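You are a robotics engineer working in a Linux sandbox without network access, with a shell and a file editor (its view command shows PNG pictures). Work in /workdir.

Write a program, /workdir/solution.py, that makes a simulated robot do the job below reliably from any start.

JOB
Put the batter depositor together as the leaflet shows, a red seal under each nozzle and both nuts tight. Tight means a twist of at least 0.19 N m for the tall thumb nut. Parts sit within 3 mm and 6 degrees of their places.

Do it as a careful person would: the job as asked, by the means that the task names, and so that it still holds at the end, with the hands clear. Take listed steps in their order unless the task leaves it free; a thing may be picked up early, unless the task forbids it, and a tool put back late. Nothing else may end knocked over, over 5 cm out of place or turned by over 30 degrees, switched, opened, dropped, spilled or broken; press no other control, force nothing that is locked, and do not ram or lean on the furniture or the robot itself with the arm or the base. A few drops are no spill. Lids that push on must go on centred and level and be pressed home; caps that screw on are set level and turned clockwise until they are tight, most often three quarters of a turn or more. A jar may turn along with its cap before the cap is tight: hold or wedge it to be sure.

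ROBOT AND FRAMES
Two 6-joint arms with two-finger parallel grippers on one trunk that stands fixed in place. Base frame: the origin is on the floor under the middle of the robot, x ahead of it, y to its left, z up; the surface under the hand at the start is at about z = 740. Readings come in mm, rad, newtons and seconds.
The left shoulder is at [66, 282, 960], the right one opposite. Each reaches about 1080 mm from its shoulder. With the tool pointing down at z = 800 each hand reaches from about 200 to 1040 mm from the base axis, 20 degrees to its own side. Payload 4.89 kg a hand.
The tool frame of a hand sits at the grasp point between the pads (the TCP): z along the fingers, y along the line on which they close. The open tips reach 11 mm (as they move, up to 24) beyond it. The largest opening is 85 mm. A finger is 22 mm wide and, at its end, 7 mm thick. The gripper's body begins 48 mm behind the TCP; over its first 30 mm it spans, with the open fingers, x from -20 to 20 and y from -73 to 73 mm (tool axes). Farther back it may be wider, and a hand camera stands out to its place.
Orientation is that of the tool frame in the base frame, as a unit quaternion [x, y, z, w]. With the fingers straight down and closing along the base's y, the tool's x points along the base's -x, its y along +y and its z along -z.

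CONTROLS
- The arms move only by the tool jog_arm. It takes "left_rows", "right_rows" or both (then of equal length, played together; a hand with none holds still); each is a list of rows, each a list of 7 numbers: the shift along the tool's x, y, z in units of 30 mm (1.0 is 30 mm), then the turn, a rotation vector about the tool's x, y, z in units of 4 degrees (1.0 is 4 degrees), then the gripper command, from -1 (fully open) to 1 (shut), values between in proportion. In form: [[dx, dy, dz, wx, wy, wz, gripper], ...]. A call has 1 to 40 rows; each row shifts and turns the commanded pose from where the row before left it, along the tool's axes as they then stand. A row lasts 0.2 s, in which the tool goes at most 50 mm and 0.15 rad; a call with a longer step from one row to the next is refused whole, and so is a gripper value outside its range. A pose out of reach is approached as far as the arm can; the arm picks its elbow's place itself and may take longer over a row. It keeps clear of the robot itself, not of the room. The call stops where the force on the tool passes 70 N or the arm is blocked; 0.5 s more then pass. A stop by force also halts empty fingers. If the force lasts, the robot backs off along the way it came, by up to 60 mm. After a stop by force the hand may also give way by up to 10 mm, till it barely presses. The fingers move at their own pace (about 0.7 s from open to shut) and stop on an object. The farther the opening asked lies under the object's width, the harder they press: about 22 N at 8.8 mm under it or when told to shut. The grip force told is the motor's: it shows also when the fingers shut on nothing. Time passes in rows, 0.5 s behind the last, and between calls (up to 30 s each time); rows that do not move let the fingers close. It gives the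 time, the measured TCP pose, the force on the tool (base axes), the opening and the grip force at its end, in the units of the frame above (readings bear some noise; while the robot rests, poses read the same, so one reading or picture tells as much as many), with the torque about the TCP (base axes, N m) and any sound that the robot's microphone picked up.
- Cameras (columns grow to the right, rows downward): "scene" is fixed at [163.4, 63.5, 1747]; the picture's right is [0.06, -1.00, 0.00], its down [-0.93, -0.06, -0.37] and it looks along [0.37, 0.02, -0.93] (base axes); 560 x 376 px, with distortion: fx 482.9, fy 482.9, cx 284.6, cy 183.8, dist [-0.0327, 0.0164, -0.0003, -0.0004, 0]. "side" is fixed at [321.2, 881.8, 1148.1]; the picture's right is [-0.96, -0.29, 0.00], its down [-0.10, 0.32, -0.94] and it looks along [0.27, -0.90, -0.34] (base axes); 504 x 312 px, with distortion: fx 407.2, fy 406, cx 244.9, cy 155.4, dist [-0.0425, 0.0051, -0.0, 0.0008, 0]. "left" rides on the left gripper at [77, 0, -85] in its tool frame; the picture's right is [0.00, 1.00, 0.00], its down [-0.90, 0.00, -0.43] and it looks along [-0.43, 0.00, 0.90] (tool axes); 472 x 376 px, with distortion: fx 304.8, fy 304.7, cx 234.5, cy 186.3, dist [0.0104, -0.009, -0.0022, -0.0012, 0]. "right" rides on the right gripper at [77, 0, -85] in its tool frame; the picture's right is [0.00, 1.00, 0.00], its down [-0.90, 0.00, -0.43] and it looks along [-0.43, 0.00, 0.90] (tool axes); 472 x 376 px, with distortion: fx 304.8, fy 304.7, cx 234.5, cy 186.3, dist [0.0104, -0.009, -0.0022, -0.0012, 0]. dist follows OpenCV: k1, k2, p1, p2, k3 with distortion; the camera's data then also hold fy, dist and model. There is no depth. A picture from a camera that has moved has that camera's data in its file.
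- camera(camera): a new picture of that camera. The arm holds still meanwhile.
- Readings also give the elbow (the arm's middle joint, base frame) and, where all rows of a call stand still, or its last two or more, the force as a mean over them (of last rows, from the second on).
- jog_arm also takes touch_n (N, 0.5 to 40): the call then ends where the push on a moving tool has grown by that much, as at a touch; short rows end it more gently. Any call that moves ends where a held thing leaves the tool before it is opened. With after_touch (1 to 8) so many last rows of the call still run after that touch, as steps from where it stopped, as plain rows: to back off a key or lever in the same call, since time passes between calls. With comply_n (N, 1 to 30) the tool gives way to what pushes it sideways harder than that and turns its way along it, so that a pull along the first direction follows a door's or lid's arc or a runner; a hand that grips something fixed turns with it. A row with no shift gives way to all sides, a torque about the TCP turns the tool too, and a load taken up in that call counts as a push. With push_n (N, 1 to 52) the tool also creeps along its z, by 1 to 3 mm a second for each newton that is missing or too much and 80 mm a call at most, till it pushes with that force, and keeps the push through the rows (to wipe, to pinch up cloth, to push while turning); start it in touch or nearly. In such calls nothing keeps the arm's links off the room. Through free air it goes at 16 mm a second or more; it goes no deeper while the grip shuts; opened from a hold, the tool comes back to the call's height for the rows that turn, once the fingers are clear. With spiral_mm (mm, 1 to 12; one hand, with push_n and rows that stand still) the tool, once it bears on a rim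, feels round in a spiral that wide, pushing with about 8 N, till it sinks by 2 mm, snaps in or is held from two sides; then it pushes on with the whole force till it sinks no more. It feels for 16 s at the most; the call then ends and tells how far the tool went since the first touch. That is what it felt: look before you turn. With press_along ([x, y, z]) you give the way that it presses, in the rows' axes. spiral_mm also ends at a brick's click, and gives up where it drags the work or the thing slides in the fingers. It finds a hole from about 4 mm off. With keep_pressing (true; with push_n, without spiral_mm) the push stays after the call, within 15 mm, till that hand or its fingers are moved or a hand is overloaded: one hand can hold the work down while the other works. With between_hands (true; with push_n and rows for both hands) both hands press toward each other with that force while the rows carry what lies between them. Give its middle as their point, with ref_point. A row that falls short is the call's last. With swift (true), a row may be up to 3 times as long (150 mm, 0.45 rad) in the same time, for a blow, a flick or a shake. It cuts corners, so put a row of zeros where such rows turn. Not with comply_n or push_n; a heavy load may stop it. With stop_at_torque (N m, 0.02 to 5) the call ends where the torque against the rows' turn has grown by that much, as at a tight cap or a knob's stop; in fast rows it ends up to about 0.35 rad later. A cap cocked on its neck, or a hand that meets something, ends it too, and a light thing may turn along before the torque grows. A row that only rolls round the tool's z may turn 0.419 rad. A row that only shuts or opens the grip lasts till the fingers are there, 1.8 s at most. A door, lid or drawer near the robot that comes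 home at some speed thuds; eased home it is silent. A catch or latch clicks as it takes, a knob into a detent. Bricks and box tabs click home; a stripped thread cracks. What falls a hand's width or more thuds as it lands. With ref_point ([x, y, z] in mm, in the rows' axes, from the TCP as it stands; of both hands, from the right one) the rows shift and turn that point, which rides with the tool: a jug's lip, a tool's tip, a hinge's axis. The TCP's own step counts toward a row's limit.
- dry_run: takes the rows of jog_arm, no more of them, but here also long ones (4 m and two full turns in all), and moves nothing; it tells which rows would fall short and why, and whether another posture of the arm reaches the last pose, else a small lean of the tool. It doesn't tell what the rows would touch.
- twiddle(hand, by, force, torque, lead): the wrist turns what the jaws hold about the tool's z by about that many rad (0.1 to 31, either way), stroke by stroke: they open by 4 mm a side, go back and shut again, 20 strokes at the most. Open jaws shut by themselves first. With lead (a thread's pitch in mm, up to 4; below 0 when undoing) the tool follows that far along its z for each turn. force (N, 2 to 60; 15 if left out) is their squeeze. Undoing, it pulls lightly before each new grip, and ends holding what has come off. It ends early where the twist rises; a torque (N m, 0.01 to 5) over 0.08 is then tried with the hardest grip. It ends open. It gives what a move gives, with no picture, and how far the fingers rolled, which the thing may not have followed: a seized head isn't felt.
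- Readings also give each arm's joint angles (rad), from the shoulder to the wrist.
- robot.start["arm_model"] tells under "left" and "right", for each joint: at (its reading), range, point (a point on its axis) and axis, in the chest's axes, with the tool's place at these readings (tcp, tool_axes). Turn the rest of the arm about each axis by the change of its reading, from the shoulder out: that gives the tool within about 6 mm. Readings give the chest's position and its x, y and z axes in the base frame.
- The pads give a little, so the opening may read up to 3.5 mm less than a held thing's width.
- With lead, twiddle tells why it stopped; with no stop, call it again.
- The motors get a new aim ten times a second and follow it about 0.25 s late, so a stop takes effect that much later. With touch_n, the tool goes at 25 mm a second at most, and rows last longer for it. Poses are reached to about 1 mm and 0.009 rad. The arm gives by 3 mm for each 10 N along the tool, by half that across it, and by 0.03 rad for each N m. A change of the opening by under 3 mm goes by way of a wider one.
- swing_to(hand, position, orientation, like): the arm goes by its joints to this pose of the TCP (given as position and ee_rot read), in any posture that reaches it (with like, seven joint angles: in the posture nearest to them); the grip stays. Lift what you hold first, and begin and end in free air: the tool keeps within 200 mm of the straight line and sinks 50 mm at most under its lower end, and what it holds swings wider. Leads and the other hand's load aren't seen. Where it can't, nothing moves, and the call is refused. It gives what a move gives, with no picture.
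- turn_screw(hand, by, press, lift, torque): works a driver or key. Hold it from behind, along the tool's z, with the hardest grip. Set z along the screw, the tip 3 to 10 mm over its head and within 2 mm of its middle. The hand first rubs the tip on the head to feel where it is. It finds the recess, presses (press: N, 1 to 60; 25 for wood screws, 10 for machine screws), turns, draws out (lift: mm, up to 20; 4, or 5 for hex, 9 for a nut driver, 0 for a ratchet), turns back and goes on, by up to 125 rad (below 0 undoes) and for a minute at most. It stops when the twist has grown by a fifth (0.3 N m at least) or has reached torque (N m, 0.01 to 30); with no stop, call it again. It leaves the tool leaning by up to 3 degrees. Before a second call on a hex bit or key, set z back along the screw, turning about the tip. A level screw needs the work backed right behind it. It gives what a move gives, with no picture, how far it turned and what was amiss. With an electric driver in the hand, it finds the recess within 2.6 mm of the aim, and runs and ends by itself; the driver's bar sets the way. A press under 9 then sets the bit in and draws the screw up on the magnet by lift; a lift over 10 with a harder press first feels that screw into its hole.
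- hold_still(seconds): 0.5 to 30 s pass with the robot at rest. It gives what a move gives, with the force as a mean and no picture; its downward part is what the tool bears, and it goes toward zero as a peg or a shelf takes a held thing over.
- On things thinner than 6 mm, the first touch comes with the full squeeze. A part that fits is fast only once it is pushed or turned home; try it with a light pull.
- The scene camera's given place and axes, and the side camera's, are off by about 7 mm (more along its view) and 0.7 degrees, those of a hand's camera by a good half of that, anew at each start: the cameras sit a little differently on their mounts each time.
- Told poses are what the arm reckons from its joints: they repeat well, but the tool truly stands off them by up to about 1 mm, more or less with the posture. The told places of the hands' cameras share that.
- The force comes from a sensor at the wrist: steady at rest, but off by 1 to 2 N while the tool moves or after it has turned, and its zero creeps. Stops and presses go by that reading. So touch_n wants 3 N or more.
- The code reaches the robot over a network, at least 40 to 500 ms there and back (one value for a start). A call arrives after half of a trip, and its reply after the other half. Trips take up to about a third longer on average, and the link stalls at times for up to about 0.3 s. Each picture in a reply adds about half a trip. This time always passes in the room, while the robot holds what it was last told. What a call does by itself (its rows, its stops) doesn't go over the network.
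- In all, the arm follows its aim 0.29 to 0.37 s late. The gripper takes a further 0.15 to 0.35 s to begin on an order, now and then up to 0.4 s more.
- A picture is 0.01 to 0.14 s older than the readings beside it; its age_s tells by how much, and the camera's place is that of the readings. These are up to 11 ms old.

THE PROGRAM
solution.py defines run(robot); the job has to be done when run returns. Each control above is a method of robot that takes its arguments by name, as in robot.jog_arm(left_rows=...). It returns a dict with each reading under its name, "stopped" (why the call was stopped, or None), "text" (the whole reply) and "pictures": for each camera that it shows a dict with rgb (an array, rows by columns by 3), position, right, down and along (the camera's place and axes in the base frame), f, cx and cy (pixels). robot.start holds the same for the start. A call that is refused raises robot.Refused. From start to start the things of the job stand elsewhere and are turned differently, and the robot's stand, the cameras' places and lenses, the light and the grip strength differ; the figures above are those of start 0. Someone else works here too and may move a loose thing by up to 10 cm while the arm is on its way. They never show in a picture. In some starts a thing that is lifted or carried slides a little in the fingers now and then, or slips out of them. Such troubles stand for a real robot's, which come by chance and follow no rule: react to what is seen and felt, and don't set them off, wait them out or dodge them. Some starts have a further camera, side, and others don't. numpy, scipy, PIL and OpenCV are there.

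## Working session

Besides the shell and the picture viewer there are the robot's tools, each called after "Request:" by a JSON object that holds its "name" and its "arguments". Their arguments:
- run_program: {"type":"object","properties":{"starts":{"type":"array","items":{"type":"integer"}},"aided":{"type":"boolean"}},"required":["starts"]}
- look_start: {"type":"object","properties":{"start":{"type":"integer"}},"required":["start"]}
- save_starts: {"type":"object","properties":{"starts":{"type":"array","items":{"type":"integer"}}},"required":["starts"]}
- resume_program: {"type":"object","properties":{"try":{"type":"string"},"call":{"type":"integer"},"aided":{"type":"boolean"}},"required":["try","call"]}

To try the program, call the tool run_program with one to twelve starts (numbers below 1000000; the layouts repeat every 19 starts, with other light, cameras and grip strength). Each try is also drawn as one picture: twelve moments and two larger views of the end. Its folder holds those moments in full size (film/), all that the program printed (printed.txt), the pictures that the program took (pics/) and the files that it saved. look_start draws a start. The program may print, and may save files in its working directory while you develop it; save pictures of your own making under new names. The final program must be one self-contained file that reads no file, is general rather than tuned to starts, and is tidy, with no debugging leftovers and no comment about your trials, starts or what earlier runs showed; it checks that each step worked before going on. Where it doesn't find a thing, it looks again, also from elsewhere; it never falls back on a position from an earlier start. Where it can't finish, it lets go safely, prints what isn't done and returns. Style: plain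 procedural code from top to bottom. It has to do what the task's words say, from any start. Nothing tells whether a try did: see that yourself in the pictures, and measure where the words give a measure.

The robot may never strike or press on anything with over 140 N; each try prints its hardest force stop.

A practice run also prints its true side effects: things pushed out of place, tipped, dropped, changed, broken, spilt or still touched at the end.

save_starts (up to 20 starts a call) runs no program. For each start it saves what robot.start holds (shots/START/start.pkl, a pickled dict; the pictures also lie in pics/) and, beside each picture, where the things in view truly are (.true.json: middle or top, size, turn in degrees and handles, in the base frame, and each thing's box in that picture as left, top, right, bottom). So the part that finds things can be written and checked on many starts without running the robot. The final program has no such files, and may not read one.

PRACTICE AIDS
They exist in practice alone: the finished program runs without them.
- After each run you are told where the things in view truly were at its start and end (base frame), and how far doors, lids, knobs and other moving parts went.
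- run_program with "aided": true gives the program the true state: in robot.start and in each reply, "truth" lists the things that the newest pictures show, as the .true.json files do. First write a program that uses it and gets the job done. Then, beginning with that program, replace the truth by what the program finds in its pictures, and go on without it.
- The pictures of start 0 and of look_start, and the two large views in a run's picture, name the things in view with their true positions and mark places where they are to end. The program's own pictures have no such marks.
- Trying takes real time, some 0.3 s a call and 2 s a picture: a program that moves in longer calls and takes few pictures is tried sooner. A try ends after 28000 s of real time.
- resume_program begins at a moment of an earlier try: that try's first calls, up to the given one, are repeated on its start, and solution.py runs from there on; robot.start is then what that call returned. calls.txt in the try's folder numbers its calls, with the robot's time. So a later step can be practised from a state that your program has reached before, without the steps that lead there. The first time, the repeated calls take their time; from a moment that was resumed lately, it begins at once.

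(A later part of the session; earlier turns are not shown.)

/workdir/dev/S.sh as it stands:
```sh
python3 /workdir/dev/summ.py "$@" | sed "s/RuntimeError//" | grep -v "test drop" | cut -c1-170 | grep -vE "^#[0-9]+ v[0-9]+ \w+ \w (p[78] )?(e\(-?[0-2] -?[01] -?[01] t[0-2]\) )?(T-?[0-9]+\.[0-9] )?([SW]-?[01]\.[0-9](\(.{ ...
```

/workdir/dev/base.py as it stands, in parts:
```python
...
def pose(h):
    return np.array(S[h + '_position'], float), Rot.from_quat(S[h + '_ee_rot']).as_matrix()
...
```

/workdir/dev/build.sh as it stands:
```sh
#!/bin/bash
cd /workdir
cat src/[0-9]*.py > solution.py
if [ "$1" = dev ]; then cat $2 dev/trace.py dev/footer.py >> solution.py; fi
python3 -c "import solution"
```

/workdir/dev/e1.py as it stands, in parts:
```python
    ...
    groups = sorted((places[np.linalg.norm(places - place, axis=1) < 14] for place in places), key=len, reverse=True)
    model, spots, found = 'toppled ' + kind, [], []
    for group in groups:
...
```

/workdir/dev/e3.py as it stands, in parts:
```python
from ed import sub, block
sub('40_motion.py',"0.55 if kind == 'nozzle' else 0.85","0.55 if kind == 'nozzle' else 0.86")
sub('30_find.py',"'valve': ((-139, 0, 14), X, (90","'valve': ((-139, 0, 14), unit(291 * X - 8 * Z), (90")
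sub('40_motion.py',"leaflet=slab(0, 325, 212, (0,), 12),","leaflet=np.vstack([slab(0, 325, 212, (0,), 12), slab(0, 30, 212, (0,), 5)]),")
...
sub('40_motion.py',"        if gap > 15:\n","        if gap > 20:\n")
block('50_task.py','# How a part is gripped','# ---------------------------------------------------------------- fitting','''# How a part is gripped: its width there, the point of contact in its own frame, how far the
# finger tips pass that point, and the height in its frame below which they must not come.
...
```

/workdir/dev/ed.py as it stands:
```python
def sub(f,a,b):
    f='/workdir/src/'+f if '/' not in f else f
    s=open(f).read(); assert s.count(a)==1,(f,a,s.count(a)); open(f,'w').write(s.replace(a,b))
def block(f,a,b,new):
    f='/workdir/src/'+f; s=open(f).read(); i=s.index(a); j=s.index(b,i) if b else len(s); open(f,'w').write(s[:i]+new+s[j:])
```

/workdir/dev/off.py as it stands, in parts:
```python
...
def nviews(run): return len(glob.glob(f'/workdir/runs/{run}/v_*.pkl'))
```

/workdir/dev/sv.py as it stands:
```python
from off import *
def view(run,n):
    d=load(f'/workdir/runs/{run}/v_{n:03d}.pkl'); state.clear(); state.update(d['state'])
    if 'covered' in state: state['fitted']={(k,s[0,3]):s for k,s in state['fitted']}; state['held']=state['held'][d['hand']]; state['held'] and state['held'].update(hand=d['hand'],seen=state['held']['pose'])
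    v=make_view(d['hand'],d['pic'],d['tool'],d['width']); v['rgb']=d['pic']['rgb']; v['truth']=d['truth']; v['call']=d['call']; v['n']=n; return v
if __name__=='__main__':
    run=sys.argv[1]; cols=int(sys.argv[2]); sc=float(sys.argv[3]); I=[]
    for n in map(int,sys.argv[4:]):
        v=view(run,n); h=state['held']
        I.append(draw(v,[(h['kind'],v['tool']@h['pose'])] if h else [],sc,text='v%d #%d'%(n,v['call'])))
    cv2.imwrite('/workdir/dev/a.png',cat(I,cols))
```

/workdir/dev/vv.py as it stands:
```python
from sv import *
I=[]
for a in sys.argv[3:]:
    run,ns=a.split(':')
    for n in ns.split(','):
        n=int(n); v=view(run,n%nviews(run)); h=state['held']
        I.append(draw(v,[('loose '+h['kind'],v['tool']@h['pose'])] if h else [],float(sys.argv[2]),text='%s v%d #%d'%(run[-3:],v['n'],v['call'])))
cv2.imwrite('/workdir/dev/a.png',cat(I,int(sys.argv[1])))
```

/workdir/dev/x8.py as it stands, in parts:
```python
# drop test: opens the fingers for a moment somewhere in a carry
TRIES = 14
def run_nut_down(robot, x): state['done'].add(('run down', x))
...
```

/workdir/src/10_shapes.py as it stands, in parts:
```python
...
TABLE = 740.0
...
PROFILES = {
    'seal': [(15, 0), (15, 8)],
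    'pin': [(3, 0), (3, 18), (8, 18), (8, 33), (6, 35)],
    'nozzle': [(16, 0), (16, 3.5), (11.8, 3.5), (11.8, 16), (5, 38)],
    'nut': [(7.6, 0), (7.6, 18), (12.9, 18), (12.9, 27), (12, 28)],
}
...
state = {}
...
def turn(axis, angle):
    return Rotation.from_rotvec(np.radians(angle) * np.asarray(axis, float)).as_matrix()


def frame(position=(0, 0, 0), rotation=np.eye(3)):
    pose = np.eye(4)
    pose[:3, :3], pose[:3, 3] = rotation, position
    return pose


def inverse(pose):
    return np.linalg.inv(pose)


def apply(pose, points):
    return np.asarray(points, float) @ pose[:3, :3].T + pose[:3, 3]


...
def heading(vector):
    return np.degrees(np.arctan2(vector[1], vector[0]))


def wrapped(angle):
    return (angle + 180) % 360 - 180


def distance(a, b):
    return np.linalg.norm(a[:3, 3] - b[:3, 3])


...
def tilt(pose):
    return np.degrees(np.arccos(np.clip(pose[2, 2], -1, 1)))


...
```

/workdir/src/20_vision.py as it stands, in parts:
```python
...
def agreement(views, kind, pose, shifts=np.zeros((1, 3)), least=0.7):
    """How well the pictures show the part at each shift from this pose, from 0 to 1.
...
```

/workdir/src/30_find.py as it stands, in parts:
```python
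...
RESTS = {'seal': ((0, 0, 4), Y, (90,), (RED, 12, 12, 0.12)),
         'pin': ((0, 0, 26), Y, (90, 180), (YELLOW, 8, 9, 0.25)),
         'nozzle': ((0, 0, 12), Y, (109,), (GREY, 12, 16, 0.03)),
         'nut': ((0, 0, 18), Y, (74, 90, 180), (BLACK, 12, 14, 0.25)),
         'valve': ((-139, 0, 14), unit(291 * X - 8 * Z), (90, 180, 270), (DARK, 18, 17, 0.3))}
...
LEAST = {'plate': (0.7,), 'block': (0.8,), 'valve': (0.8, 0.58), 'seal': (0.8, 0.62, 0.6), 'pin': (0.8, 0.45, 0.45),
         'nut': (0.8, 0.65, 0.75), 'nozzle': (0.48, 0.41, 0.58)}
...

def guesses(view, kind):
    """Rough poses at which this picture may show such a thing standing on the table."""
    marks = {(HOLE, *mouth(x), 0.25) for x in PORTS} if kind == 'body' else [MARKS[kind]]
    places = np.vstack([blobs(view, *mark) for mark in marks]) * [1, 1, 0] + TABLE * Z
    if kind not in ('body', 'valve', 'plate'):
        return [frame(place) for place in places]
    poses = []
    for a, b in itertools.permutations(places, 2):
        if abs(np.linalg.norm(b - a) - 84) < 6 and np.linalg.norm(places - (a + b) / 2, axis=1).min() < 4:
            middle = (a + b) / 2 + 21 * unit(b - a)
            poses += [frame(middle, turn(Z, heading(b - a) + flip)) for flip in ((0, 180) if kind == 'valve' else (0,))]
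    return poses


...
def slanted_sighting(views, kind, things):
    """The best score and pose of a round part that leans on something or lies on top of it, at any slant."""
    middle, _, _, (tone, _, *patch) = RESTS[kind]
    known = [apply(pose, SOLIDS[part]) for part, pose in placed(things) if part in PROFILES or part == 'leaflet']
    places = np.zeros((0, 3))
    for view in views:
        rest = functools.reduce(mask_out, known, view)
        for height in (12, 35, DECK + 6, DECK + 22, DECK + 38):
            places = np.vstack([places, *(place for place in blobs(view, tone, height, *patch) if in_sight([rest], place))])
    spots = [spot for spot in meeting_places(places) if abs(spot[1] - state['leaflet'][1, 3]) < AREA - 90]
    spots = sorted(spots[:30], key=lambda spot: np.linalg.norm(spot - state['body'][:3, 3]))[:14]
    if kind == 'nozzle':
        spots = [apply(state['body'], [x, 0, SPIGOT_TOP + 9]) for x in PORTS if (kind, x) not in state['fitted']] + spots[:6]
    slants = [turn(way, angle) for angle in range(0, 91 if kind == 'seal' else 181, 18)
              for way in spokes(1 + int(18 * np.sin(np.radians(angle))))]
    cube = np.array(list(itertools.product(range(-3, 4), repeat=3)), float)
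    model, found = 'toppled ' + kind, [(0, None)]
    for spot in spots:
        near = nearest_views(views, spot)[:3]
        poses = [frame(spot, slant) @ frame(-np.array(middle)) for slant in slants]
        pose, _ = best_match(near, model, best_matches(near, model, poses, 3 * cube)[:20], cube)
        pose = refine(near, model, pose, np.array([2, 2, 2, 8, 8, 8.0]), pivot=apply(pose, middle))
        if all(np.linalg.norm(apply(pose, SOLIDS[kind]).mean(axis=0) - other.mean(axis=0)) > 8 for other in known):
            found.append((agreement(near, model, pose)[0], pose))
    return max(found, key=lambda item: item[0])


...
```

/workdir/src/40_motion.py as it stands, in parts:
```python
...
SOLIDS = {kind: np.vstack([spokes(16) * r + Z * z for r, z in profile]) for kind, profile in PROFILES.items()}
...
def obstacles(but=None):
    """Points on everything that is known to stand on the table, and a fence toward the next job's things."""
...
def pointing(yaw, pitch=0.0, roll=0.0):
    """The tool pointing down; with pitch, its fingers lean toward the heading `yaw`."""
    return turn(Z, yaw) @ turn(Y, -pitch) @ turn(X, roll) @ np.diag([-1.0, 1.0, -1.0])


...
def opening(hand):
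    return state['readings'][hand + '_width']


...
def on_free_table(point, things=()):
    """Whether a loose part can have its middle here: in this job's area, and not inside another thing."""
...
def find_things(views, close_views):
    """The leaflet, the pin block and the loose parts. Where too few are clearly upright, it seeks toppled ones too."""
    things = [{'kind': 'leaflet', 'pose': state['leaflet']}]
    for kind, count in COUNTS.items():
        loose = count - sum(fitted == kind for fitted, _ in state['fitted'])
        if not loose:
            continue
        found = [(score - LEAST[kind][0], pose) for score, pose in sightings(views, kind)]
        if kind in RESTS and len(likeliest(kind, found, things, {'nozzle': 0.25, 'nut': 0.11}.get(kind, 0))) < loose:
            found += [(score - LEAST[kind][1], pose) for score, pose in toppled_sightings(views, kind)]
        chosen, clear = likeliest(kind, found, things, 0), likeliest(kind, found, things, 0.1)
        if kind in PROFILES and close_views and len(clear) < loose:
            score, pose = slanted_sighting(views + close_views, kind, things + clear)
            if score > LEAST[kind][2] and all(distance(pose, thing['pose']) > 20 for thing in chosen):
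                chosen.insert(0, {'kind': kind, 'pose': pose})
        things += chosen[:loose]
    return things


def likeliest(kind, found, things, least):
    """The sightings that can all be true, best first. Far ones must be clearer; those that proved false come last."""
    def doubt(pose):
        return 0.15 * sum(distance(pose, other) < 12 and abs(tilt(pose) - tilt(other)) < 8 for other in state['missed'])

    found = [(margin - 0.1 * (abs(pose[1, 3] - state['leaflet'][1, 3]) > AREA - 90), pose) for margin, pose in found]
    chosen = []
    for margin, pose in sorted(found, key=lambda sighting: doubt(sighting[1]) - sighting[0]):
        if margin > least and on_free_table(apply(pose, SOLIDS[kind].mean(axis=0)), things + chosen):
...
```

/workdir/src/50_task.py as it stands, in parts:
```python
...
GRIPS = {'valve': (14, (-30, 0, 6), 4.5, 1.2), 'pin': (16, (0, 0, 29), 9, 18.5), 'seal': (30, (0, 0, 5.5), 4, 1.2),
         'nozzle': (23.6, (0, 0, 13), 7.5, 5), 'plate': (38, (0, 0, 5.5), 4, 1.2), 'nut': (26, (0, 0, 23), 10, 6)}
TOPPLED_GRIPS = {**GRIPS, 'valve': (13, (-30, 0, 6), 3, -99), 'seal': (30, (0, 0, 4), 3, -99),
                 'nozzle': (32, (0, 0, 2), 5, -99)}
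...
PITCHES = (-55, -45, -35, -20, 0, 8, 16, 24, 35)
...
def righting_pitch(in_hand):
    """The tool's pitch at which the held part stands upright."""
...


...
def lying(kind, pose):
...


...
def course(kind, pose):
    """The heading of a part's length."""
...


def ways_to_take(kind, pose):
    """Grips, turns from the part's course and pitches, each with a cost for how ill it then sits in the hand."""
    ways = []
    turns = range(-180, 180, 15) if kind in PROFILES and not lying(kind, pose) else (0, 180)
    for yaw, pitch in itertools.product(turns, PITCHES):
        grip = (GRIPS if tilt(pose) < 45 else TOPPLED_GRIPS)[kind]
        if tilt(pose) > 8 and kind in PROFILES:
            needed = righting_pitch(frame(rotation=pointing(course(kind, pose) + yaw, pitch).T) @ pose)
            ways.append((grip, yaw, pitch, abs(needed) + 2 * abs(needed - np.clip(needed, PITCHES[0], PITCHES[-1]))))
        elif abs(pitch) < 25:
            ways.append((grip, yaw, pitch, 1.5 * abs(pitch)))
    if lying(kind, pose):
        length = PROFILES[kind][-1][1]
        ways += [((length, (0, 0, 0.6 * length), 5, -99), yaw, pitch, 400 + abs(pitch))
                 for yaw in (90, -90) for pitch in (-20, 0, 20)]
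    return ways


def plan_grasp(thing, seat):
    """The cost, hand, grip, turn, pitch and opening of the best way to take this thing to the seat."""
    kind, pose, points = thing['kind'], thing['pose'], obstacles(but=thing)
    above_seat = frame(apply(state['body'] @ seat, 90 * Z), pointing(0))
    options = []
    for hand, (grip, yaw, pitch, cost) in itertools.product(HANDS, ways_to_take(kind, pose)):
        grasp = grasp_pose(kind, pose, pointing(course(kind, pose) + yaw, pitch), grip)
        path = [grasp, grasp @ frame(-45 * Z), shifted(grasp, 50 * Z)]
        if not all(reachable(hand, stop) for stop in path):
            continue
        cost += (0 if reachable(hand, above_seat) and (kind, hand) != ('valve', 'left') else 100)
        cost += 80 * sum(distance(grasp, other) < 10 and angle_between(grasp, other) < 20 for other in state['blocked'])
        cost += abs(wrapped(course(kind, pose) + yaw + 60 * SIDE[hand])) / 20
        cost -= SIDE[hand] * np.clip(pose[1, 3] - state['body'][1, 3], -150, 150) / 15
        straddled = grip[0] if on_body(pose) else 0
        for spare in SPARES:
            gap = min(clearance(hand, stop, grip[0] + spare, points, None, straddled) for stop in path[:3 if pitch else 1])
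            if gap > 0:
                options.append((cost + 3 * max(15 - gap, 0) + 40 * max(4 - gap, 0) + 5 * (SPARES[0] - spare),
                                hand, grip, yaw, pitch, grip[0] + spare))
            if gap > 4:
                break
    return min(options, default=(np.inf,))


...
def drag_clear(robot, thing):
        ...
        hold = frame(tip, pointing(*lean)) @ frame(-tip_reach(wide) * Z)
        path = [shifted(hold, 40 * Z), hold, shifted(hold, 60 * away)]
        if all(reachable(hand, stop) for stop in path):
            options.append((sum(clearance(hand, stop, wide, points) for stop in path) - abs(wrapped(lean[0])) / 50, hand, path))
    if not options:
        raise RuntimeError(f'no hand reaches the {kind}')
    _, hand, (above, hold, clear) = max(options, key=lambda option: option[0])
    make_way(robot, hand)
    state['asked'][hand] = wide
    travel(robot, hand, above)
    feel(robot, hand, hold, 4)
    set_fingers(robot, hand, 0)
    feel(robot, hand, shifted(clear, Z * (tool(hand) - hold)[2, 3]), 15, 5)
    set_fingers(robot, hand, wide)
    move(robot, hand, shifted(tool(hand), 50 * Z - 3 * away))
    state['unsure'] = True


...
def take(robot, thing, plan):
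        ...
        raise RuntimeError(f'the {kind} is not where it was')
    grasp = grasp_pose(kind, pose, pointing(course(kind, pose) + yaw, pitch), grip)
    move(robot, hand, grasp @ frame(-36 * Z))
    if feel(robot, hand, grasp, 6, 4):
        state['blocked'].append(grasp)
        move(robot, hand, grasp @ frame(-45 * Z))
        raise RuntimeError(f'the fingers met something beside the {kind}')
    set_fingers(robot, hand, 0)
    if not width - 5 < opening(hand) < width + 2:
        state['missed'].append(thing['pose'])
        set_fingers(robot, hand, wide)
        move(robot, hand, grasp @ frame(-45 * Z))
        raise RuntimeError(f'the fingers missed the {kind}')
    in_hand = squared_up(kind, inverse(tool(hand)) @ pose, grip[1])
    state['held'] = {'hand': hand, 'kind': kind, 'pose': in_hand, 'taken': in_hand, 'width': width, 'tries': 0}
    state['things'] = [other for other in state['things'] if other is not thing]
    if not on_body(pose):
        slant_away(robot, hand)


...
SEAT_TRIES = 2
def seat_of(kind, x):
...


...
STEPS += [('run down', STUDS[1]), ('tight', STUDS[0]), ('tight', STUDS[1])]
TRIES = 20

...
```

```bash
cd /workdir/dev; sh S.sh '023_*' | grep -v "lower_onto ('the grip" | sed -E 's/ (noz|nut|sea|pin|val|pla)[TF]//g' | cut -c1-140; grep "TRUTH tall" ../runs/023_start68/log.txt; python3 vv.py 4 1 023_start68:-1,-2,-3,-4
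```

```text
===== 023_start67
#86 ! DROP pin 1 6
#160 v56 seal l e(-0 -0 -1 t3) T-0.2 mT
#172 v59 seal l e(-0 -0 -2 t1) T1.1 mT
#196 ! DROP nozzle 1 5
#274 ! DROP nozzle 1 1
#341 ! DROP nut 1 5
#397 v131 nut r e(0 -0 0 t0) T-0.5 mT
===== 023_start68
#66 ! DROP valve 1 13
#111 v46 valve r e(-1 0 3 t1) mT
#130 ! DROP pin 1 4
#168 v65 TOPPLED pin <904.9 239.7 748.0 y-140.2 z(-50.2 -39.8)> <905.5 239.4 748.0 y-140.2 z(-50.2 -39.8)> 0.70 SETDOWN
#211 v81 TOPPLED pin <669.7 -56.3 775.0 y-4.1 z(0.0 -0.0)v> <670.2 -56.2 775.0 y-4.1 z(0.0 -0.0)v> 0.76 SETDOWN
#254 v97 TOPPLED pin <626.2 -98.4 748.0 y90.4 z(-0.4 89.6)> <626.6 -99.1 748.0 y90.5 z(-0.5 89.5)> 0.72
#258 ! sight_seat ('the grip on the pin is lost')
#294 v113 TOPPLED pin <623.5 -14.5 748.0 y-88.5 z(1.5 -88.5)> <623.2 -14.9 748.0 y-88.1 z(1.9 -88.1)> 0.77
#299 v114 pin r p35 e(-0 0 2 t1) T0.6 mT
#317 v118 seal r e(0 -1 -0 t3) T2.8 S-1.5(1.3) mT
#379 ! sight_seat ('the grip on the nozzle is lost')
#438 ! pick ('no hand can get at the nozzle')
#474 v169 TOPPLED nozzle <828.1 -113.9 814.6 y0.9 z(-28.8 1.0)> <833.5 -121.4 814.6 y2.4 z(-28.8 0.3)> 0.27
#474 ! pick ('the nozzle is not where it was')
#508 ! pick ('no hand can get at the nozzle')
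#541 ! pick ('no hand can get at the nozzle')
#576 v215 TOPPLED nozzle <828.6 -113.7 813.9 y3.2 z(-28.6 0.8)> <833.7 -121.4 813.9 y8.0 z(-28.5 -1.5)> 0.24
#576 ! pick ('the nozzle is not where it was')
#610 ! pick ('no hand can get at the nozzle')
#643 ! pick ('no hand can get at the nozzle')
#678 ! pick ('the nozzle is not where it was')
===== 023_start69
#63 ! pick ('the valve is not where it was')
#125 ! DROP pin 1 12
#163 v65 TOPPLED pin <742.9 200.2 748.0 y8.9 z(81.1 8.9)> <742.8 200.3 748.0 y10.3 z(79.7 10.3)> 0.79 SETDOWN
#205 v81 TOPPLED pin <582.3 -193.8 748.0 y-1.1 z(88.9 -1.1)> <582.8 -194.4 748.0 y-0.1 z(89.9 -0.1)> 0.79
#210 v82 pin r p45 e(-0 -1 0 t0) T0.2 mT
#228 v86 seal r e(-0 1 -1 t3) T-0.3 mT
#266 v95 seal l p24 e(-1 -0 -0 t1) T13.2 S-0.1(2.9) mT
#290 ! DROP nozzle 1 10
#382 ! DROP nut 1 8
#433 v147 TOPPLED nut <895.8 -183.4 768.0 y24.3 z(0.0 0.0)v> <895.7 -183.7 768.0 y24.1 z(0.0 0.0)v> 0.93 SETDOWN
#477 v163 TOPPLED nut <598.0 -12.1 752.9 y90.3 z(-0.3 89.7)> <598.3 -11.9 752.9 y90.4 z(-0.4 89.6)> 0.94 SETDOWN
#526 v180 nut l e(0 0 -0 t0) T0.2 mT
===== 023_start70
#66 ! DROP valve 1 3
#152 ! sight_seat ('the grip on the seal is lost')
#256 v85 nozzle r e(1 0 3 t0) SEEN(0.0 -0.4 3.3 a-0.1) T-0.4 mT
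#279 ! sight_seat ('the grip on the nozzle is lost')
#334 ! DROP plate 1 3
#388 ! DROP nut 1 9
#434 v145 nut r p16 e(-1 -0 -0 t0) T-0.2 mT
#441 v147 TOPPLED nut <868.9 -261.8 752.9 y47.2 z(42.8 47.2)> <869.1 -262.0 752.9 y46.6 z(43.4 46.6)> 0.83 SETDOWN
#444 ! DROP nut 1 18
#482 v163 TOPPLED nut <575.6 9.4 752.9 y-59.7 z(30.3 -59.7)> <575.3 9.3 752.9 y-60.1 z(29.9 -60.1)> 0.89 SETDOWN
#531 v180 nut l e(0 -0 0 t1) T6.7 S0.1(0.5) mT
===== 023_start71
#87 ! DROP pin 1 8
#125 v48 TOPPLED pin <740.5 240.0 775.0 y27.6 z(0.0 0.0)v> <741.4 240.1 775.0 y27.7 z(0.0 0.0)v> 0.73 SETDOWN
#170 v64 TOPPLED pin <574.7 -155.6 748.0 y-46.3 z(43.7 -46.3)> <574.6 -156.0 748.0 y-44.2 z(45.8 -44.2)> 0.74
#175 v65 pin r p35 e(-1 0 2 t3) T6.3 S1.2(2.9) mT
#205 ! DROP seal 1 8
#255 v90 TOPPLED seal <701.1 301.7 743.8 y0.2 z(14.2 8.6)> <699.8 299.7 743.8 y2.8 z(13.8 9.2)> 0.48
#255 ! pick ('the seal is not where it was')
#296 v107 seal l p24 e(0 -0 -6 t22) SEEN(-5.4 -0.0 -1.0 a-0.3) T12.2 S5.3(2.5) S3.1(3.0) mF
#344 v127 TOPPLED seal <709.0 97.2 820.1 y2.0 z(1.2 8.5)> <709.2 96.8 820.1 y2.4 z(1.2 8.5)> 0.81
#375 ! sight_seat ('the grip on the nozzle is lost')
#430 ! sight_seat ('the grip on the nozzle is lost')
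#492 v174 TOPPLED nozzle <745.2 -139.7 757.1 y26.2 z(58.0 24.7)v> <745.4 -139.8 757.1 y24.9 z(59.1 23.5)v> 0.69 SETDOWN
#495 ! DROP nozzle 1 5
#534 v190 TOPPLED nozzle <798.6 -119.2 757.1 y-160.8 z(-63.3 -18.1)v> <796.3 -119.9 757.1 y-161.5 z(-63.8 -17.4)v> 0.63 SETDOWN
#584 v207 nozzle r e(-1 0 9 t0) SEEN(-0.0 0.2 7.9 a0.2) T0.2 mT
#621 ! DROP nut 1 10
#659 v231 TOPPLED nut <448.8 108.5 768.0 y47.7 z(0.0 0.0)v> <449.2 108.0 768.0 y47.6 z(0.0 0.0)v> 0.95 SETDOWN
#702 v247 TOPPLED nut <593.1 -154.4 752.9 y-89.1 z(0.9 -89.1)> <593.4 -154.6 752.9 y-89.2 z(0.8 -89.2)> 0.83 SETDOWN
#751 v264 nut l e(1 0 0 t0) T-3.2 mT
===== 023_start72
#87 ! DROP pin 1 9
#125 v48 TOPPLED pin <574.3 85.8 771.1 y60.3 z(-16.6 -9.3)v> <578.0 85.4 771.1 y63.6 z(-16.0 -10.3)v> 0.35
#125 ! pick ('the pin is not where it was')
#161 v64 TOPPLED pin <582.5 104.5 748.0 y-121.3 z(-31.3 -58.7)> <582.3 103.7 748.0 y-121.3 z(-31.3 -58.7)> 0.73
#166 v65 pin l p35 e(-0 -1 -0 t2) T0.6 mT
#184 ! DROP seal 1 5
#227 v85 seal l e(-0 0 -1 t177) T14.1 S-1.2(1.2) mT
#328 ! DROP plate 1 6
#371 v125 plate l e(-0 -1 -0 t0) T21.8 W5.6 W0.7 mT
#397 ! DROP nut 1 9
#435 v146 TOPPLED nut <489.2 -197.1 768.0 y36.7 z(0.0 0.0)v> <489.7 -196.6 768.0 y37.1 z(0.0 0.0)v> 0.95 SETDOWN
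#483 v163 nut r e(0 -1 0 t0) T0.1 mT
===== 023_start73
#66 ! DROP valve 1 26
#129 ! DROP pin 1 4
#167 v65 TOPPLED pin <823.7 58.6 748.0 y-100.4 z(-10.4 -79.6)> <821.4 59.2 748.0 y-95.7 z(-5.7 -84.3)> 0.52
#170 ! pick ('the fingers met something beside the pin')
#206 v81 TOPPLED pin <823.1 58.8 748.0 y-99.7 z(-9.7 -80.3)> <821.5 58.9 748.0 y-94.6 z(-4.6 -85.4)> 0.56
#209 ! pick ('the fingers met something beside the pin')
#245 v97 TOPPLED pin <823.4 58.7 748.0 y-99.4 z(-9.4 -80.6)> <826.2 57.7 748.0 y-104.7 z(-14.7 -75.3)> 0.63 SETDOWN
#288 v113 TOPPLED pin <490.6 -219.1 772.3 y179.4 z(-6.4 -4.5)v> <482.9 -217.5 772.3 y-179.7 z(-6.3 -4.6)v> 0.07
#288 ! pick ('the pin is not where it was')
#325 v129 TOPPLED pin <592.3 -190.1 775.0 y0.6 z(0.0 0.0)v> <591.4 -187.3 775.0 y0.4 z(0.0 0.0)v> 0.42
#325 ! pick ('the pin is not where it was')
#360 v145 TOPPLED pin <605.5 -166.5 748.0 y-119.1 z(-29.1 -60.9)> <606.0 -165.5 748.0 y-117.4 z(-27.4 -62.6)> 0.63
#366 v146 pin r p55 e(-2 1 -0 t2) T0.4 mT
#469 ! DROP nozzle 1 8
#522 ! DROP plate 1 2
#578 v209 nut r e(-1 -1 -0 t0) T5.4 S-2.1(1.8) mT
#587 v211 TOPPLED nut <687.2 -362.2 747.4 y59.8 z(28.9 56.2)> <687.0 -362.0 747.4 y62.5 z(26.4 58.5)> 0.89 SETDOWN
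#633 v227 TOPPLED nut <528.7 67.0 747.4 y-93.1 z(-3.0 -73.7)> <529.4 67.7 747.4 y-92.9 z(-2.8 -73.7)> 0.92
#638 v228 nut l p19 e(1 -0 -0 t1) T5.6 S-0.5(0.8) mT
===== 023_start74
#66 ! DROP valve 1 7
#111 ! sight_seat ('the grip on the valve is lost')
#111 ! slide_valve_in ('the grip on the valve is lost')
#175 ! DROP pin 1 4
#213 v82 TOPPLED pin <547.4 397.7 748.0 y-5.1 z(84.9 -5.1)> <547.1 397.1 748.0 y-3.4 z(86.6 -3.4)> 0.82
#218 v83 pin l p35 e(1 -1 0 t3) T18.1 S0.3(0.8) mT
#263 v93 seal l e(2 -0 -2 t1) T-1.3 mT
#287 ! DROP nozzle 1 9
#342 ! DROP nozzle 1 6
#407 v139 TOPPLED nozzle <609.1 -163.1 757.1 y-175.9 z(-70.6 -3.9)v> <610.5 -162.1 757.1 y-174.4 z(-70.2 -5.3)v> 0.68 SETDOWN
#496 v165 nut r e(0 0 -0 t0) T-0.4 mT
  #71 TRUTH tall thumb nut [696.0, -226.0, 752.0] 21.00 tilt 74
```

View /workdir/dev/a.png

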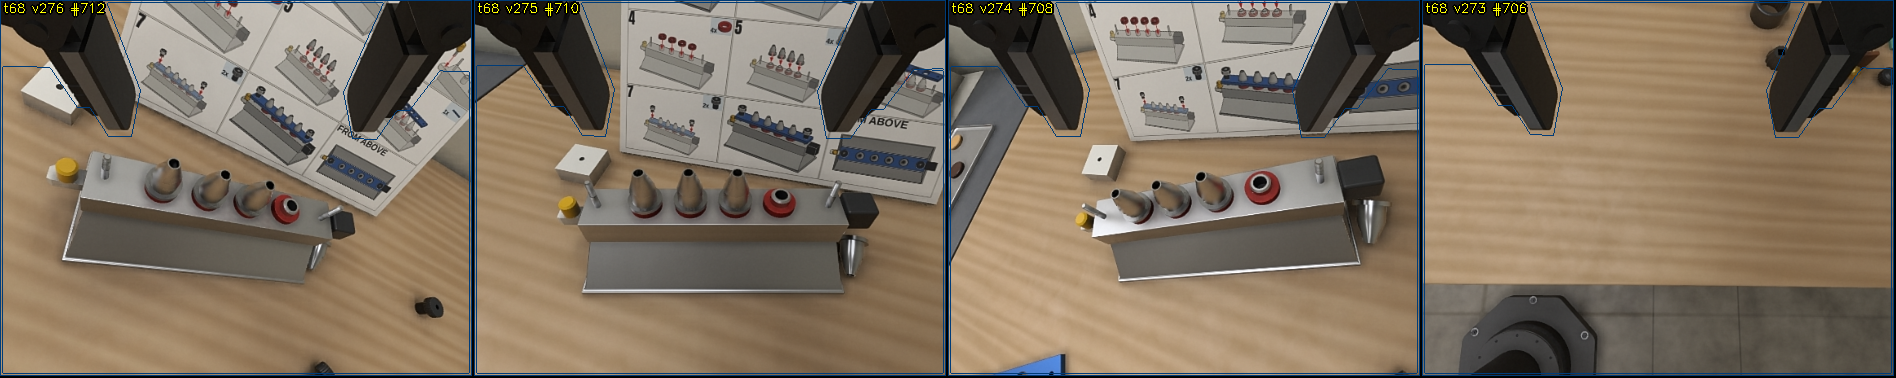

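```bash
cd /workdir/dev && python3 - <<'EOF'
from ed import *
sub('50_task.py',"for yaw in (90, -90) for pitch in (-20, 0, 20)]","for yaw in (90, -90) for pitch in PITCHES]")
EOF
./build.sh; cat > t23.py <<'EOF'
from sv import *
from scipy.spatial import cKDTree
rng=np.random.default_rng(int(sys.argv[2]))
view(sys.argv[1],nviews(sys.argv[1])-1); state['blocked']=[]
state['fitted']={k:v for k,v in state['fitted'].items() if k[0] in('valve','pin','seal')}
base=[t for t in state['things'] if t['kind'] in('leaflet','block')]; state['things']=base
P=obstacles(); tree=cKDTree(P); print(np.round(apply(inverse(state['body']),[t['pose'][:3,3] for t in base])))
for kind,ang in (('nozzle',109),('nut',74),('pin',90),('seal',0),('nozzle',0)):
    bad=[];n=0
    while n<30:
        R=turn(Z,rng.uniform(0,360))@turn(Y,ang); S=SOLIDS[kind]@R.T
        c=apply(state['body'],[rng.uniform(-260,260),rng.uniform(-200,100),0]); c[2]=TABLE-S[:,2].min()
        p=frame(c,R); m=apply(p,SOLIDS[kind].mean(0)); d=tree.query(S+c)[0].min()
        if not(1.5<d<5 and all(on_free_table(q) or 0 for q in [m])): continue
        n+=1; t={'kind':kind,'pose':p}; state['things']=base+[t]
        if plan_grasp(t,seat_of(kind,0))[0]==np.inf: bad.append('%d,%d/%d'%(*apply(inverse(state['body']),m)[:2],wrapped(course(kind,p)-heading(state['body'][:3,0]))))
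    print(kind,ang,len(bad),bad,flush=True)
EOF
python3 t23.py 023_start68 1 > o1 & python3 t23.py 023_start74 2 > o2; wait; cat o1 o2
```

```text
[[ -70. -104.    1.]
 [ 175. -118.   -1.]]
nozzle 109 14 ['137,26/-115', '150,-100/76', '-138,-41/-59', '158,-124/-1', '148,-8/-121', '-135,-70/118', '-22,-76/-47', '186,-168/-130', '200,-75/51', '-66,-89/-26', '151,7/-23', '150,-70/126', '86,-126/-33', '139,-139/-91']
nut 74 17 ['146,2/36', '77,-123/-121', '204,-100/28', '138,-96/95', '197,-89/24', '-149,-44/-119', '-146,-35/-105', '23,-75/42', '-140,-65/-23', '176,-158/147', '-15,-105/16', '145,25/23', '-62,-95/-76', '190,-160/86', '213,-144/26', '-145,5/15', '-145,-28/-96']
pin 90 11 ['136,-17/-48', '-94,-65/-173', '-139,49/-58', '59,-65/-121', '46,-121/6', '183,-98/172', '201,-151/179', '139,-137/-14', '110,-131/-63', '135,-140/82', '-72,-79/-122']
seal 0 8 ['137,-25/-105', '189,-110/-105', '-147,-46/-105', '118,-143/-105', '144,-35/-105', '132,-174/-105', '9,-64/-105', '-233,-59/-105']
nozzle 0 12 ['199,-154/-105', '158,-90/-105', '147,-113/-105', '-155,-76/-105', '182,-98/-105', '-228,-61/-105', '147,-102/-105', '188,-136/-105', '206,-127/-105', '-42,-104/-105', '188,-147/-105', '192,-106/-105']
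[[ -54. -176.    2.]
 [ 191. -123.    0.]]
nozzle 109 4 ['-155,-24/-27', '136,-170/112', '-145,-19/160', '219,-98/53']
nut 74 12 ['188,-93/-125', '212,-152/-95', '36,-161/-118', '227,-93/-123', '174,-158/-139', '233,-103/163', '168,-109/-96', '211,-126/-132', '136,21/109', '-189,-171/-55', '184,-128/4', '191,-147/-88']
pin 90 12 ['148,38/-146', '182,-161/-21', '220,-80/-95', '64,-158/-61', '206,-166/53', '146,4/6', '172,-120/-64', '168,-125/167', '-176,-159/-115', '-151,14/-164', '171,-102/78', '150,5/-25']
seal 0 6 ['214,-150/-89', '197,-100/-89', '178,-131/-89', '215,-109/-89', '148,13/-89', '-138,4/-89']
nozzle 0 7 ['157,-98/-89', '163,-137/-89', '207,-127/-89', '187,-138/-89', '165,-177/-89', '177,-112/-89', '202,-111/-89']
```

```bash
cd /workdir/dev && python3 - <<'EOF'
from ed import *
block('50_task.py','def ways_to_take','def plan_grasp','''def rough_grip(kind, pose, yaw):
    """A grip askew on a lying part. It serves only to bring the part out into the open."""
    across = pointing(course(kind, pose) + yaw)[:, 1] @ pose[:3, :3]
    middle = np.array(RESTS[kind][0])
    spread = (SOLIDS[kind] - middle) @ across
    return np.ptp(spread), tuple(middle + across * (spread.min() + spread.max()) / 2), 5, -99


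def ways_to_take(kind, pose):
    """Grips, turns from the part's course and pitches, each with a cost for how ill it then sits in the hand."""
    ways, grip = [], (GRIPS if tilt(pose) < 45 else TOPPLED_GRIPS)[kind]
    for yaw, pitch in itertools.product(range(-180, 180, 15 if kind in PROFILES else 180), PITCHES):
        if lying(kind, pose) and yaw % 180:
            ways.append((rough_grip(kind, pose, yaw), yaw, pitch, 535 + abs(pitch) - 3 * abs(yaw % 90 - 45)))
        elif tilt(pose) > 8 and kind in PROFILES:
            needed = righting_pitch(frame(rotation=pointing(course(kind, pose) + yaw, pitch).T) @ pose)
            ways.append((grip, yaw, pitch, abs(needed) + 2 * abs(needed - np.clip(needed, PITCHES[0], PITCHES[-1]))))
        else:
            ways.append((grip, yaw, pitch, 1.5 * abs(pitch) + 400 * (abs(pitch) > 25)))
    return ways


''')
sub('50_task.py',"""    if not width - 5 < opening(hand) < width + 2:
""","""    rough = lying(kind, pose) and yaw % 180 != 0
    width = max(opening(hand), 8) if rough else grip[0]
    if not width - 5 < opening(hand) < width + 2:
""")
sub('50_task.py',"""    state['asked'][hand] = wide
    width = grip[0]
""","""    state['asked'][hand] = wide
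""")
sub('50_task.py',"""'taken': in_hand, 'width': width, 'tries': 0}""","""'taken': in_hand, 'width': width,
                     'tries': SEAT_TRIES if rough else 0}""")
EOF
sed -i 's/all(on_free_table(q) or 0 for q in \[m\])/on_free_table(m,base) and all(np.abs(apply(inverse(b["pose"]),S+c)[:,:2]).max(1).min()>25 for b in base[1:])/' t23.py; ./build.sh; python3 t23.py 023_start68 1 > o1 & python3 t23.py 023_start74 2 > o2; wait; cat o1 o2
```

```text
[[ -70. -104.    1.]
 [ 175. -118.   -1.]]
nozzle 109 5 ['137,26/-115', '-138,-41/-59', '148,-8/-121', '151,7/-23', '141,0/36']
nut 74 6 ['-149,-44/-119', '-146,-35/-105', '145,25/23', '-145,5/15', '-145,-28/-96', '126,-138/153']
pin 90 4 ['135,-140/82', '-72,-79/-122', '-62,-95/61', '148,-7/58']
seal 0 4 ['-155,-76/-105', '-137,27/-105', '115,-139/-105', '63,-62/-105']
nozzle 0 7 ['-140,-78/-105', '-151,9/-105', '137,-22/-105', '146,23/-105', '-146,-12/-105', '-153,-78/-105', '-35,-106/-105']
[[ -54. -176.    2.]
 [ 191. -123.    0.]]
nozzle 109 1 ['-145,-19/160']
nut 74 1 ['136,21/109']
pin 90 6 ['146,4/6', '-151,14/-164', '150,5/-25', '-138,14/101', '142,-5/162', '-150,11/174']
seal 0 2 ['-138,4/-89', '165,-177/-89']
nozzle 0 2 ['132,-170/-89', '143,3/-89']
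```

```bash
cd /workdir/dev && python3 - <<'EOF'
from ed import *
sub('40_motion.py','''    def doubt(pose):
        return 0.15 * sum(distance(pose, other) < 12 and abs(tilt(pose) - tilt(other)) < 8 for other in state['missed'])

''','')
sub('30_find.py','def guesses(','''def doubt(pose):
    """What a sighting loses for each time that the hand has gone for such a one in vain."""
    return 0.15 * sum(distance(pose, other) < 12 and abs(tilt(pose) - tilt(other)) < 8 for other in state['missed'])


def guesses(''')
sub('30_find.py',"""'toppled ' + kind, [(0, None)]""","""'toppled ' + kind, []""")
sub('30_find.py',"""        if all(np.linalg.norm(apply(pose, SOLIDS[kind]).mean(axis=0) - other.mean(axis=0)) > 8 for other in known):
            found.append((agreement(near, model, pose)[0], pose))
    return max(found, key=lambda item: item[0])
""","""        score, centre = agreement(near, model, pose)[0], apply(pose, SOLIDS[kind]).mean(axis=0)
        if score > LEAST[kind][2] and all(np.linalg.norm(centre - other.mean(axis=0)) > 8 for other in known):
            found.append((score - doubt(pose), pose))
    return max(found, key=lambda item: item[0], default=(0, None))[1]
""")
sub('30_find.py','"""The best score and pose of a round part that leans on something or lies on top of it, at any slant."""','"""The likeliest pose of a round part that leans on something or lies on top of it, or None."""')
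sub('40_motion.py',"""            score, pose = slanted_sighting(views + close_views, kind, things + clear)
            if score > LEAST[kind][2] and all(distance(pose, thing['pose']) > 20 for thing in chosen):
                chosen.insert(0, {'kind': kind, 'pose': pose})
        things += chosen[:loose]
""","""            pose = slanted_sighting(views + close_views, kind, things + clear)
            if pose is not None and all(distance(pose, thing['pose']) > 20 for thing in chosen):
                chosen.insert(0, {'kind': kind, 'pose': pose})
        things += sorted(chosen, key=lambda thing: doubt(thing['pose']))[:loose]
""")
sub('50_task.py',"TRIES = 20","TRIES = 26")
EOF
cd ..; sed -i 's/^NDROP.*/NDROP, SPAN, P1 = 3, (0.55, 1), 0.5/; s/^TRIES = 14/TRIES = 18/' dev/x8.py; dev/build.sh dev dev/x8.py
```

```text
(no output)
```

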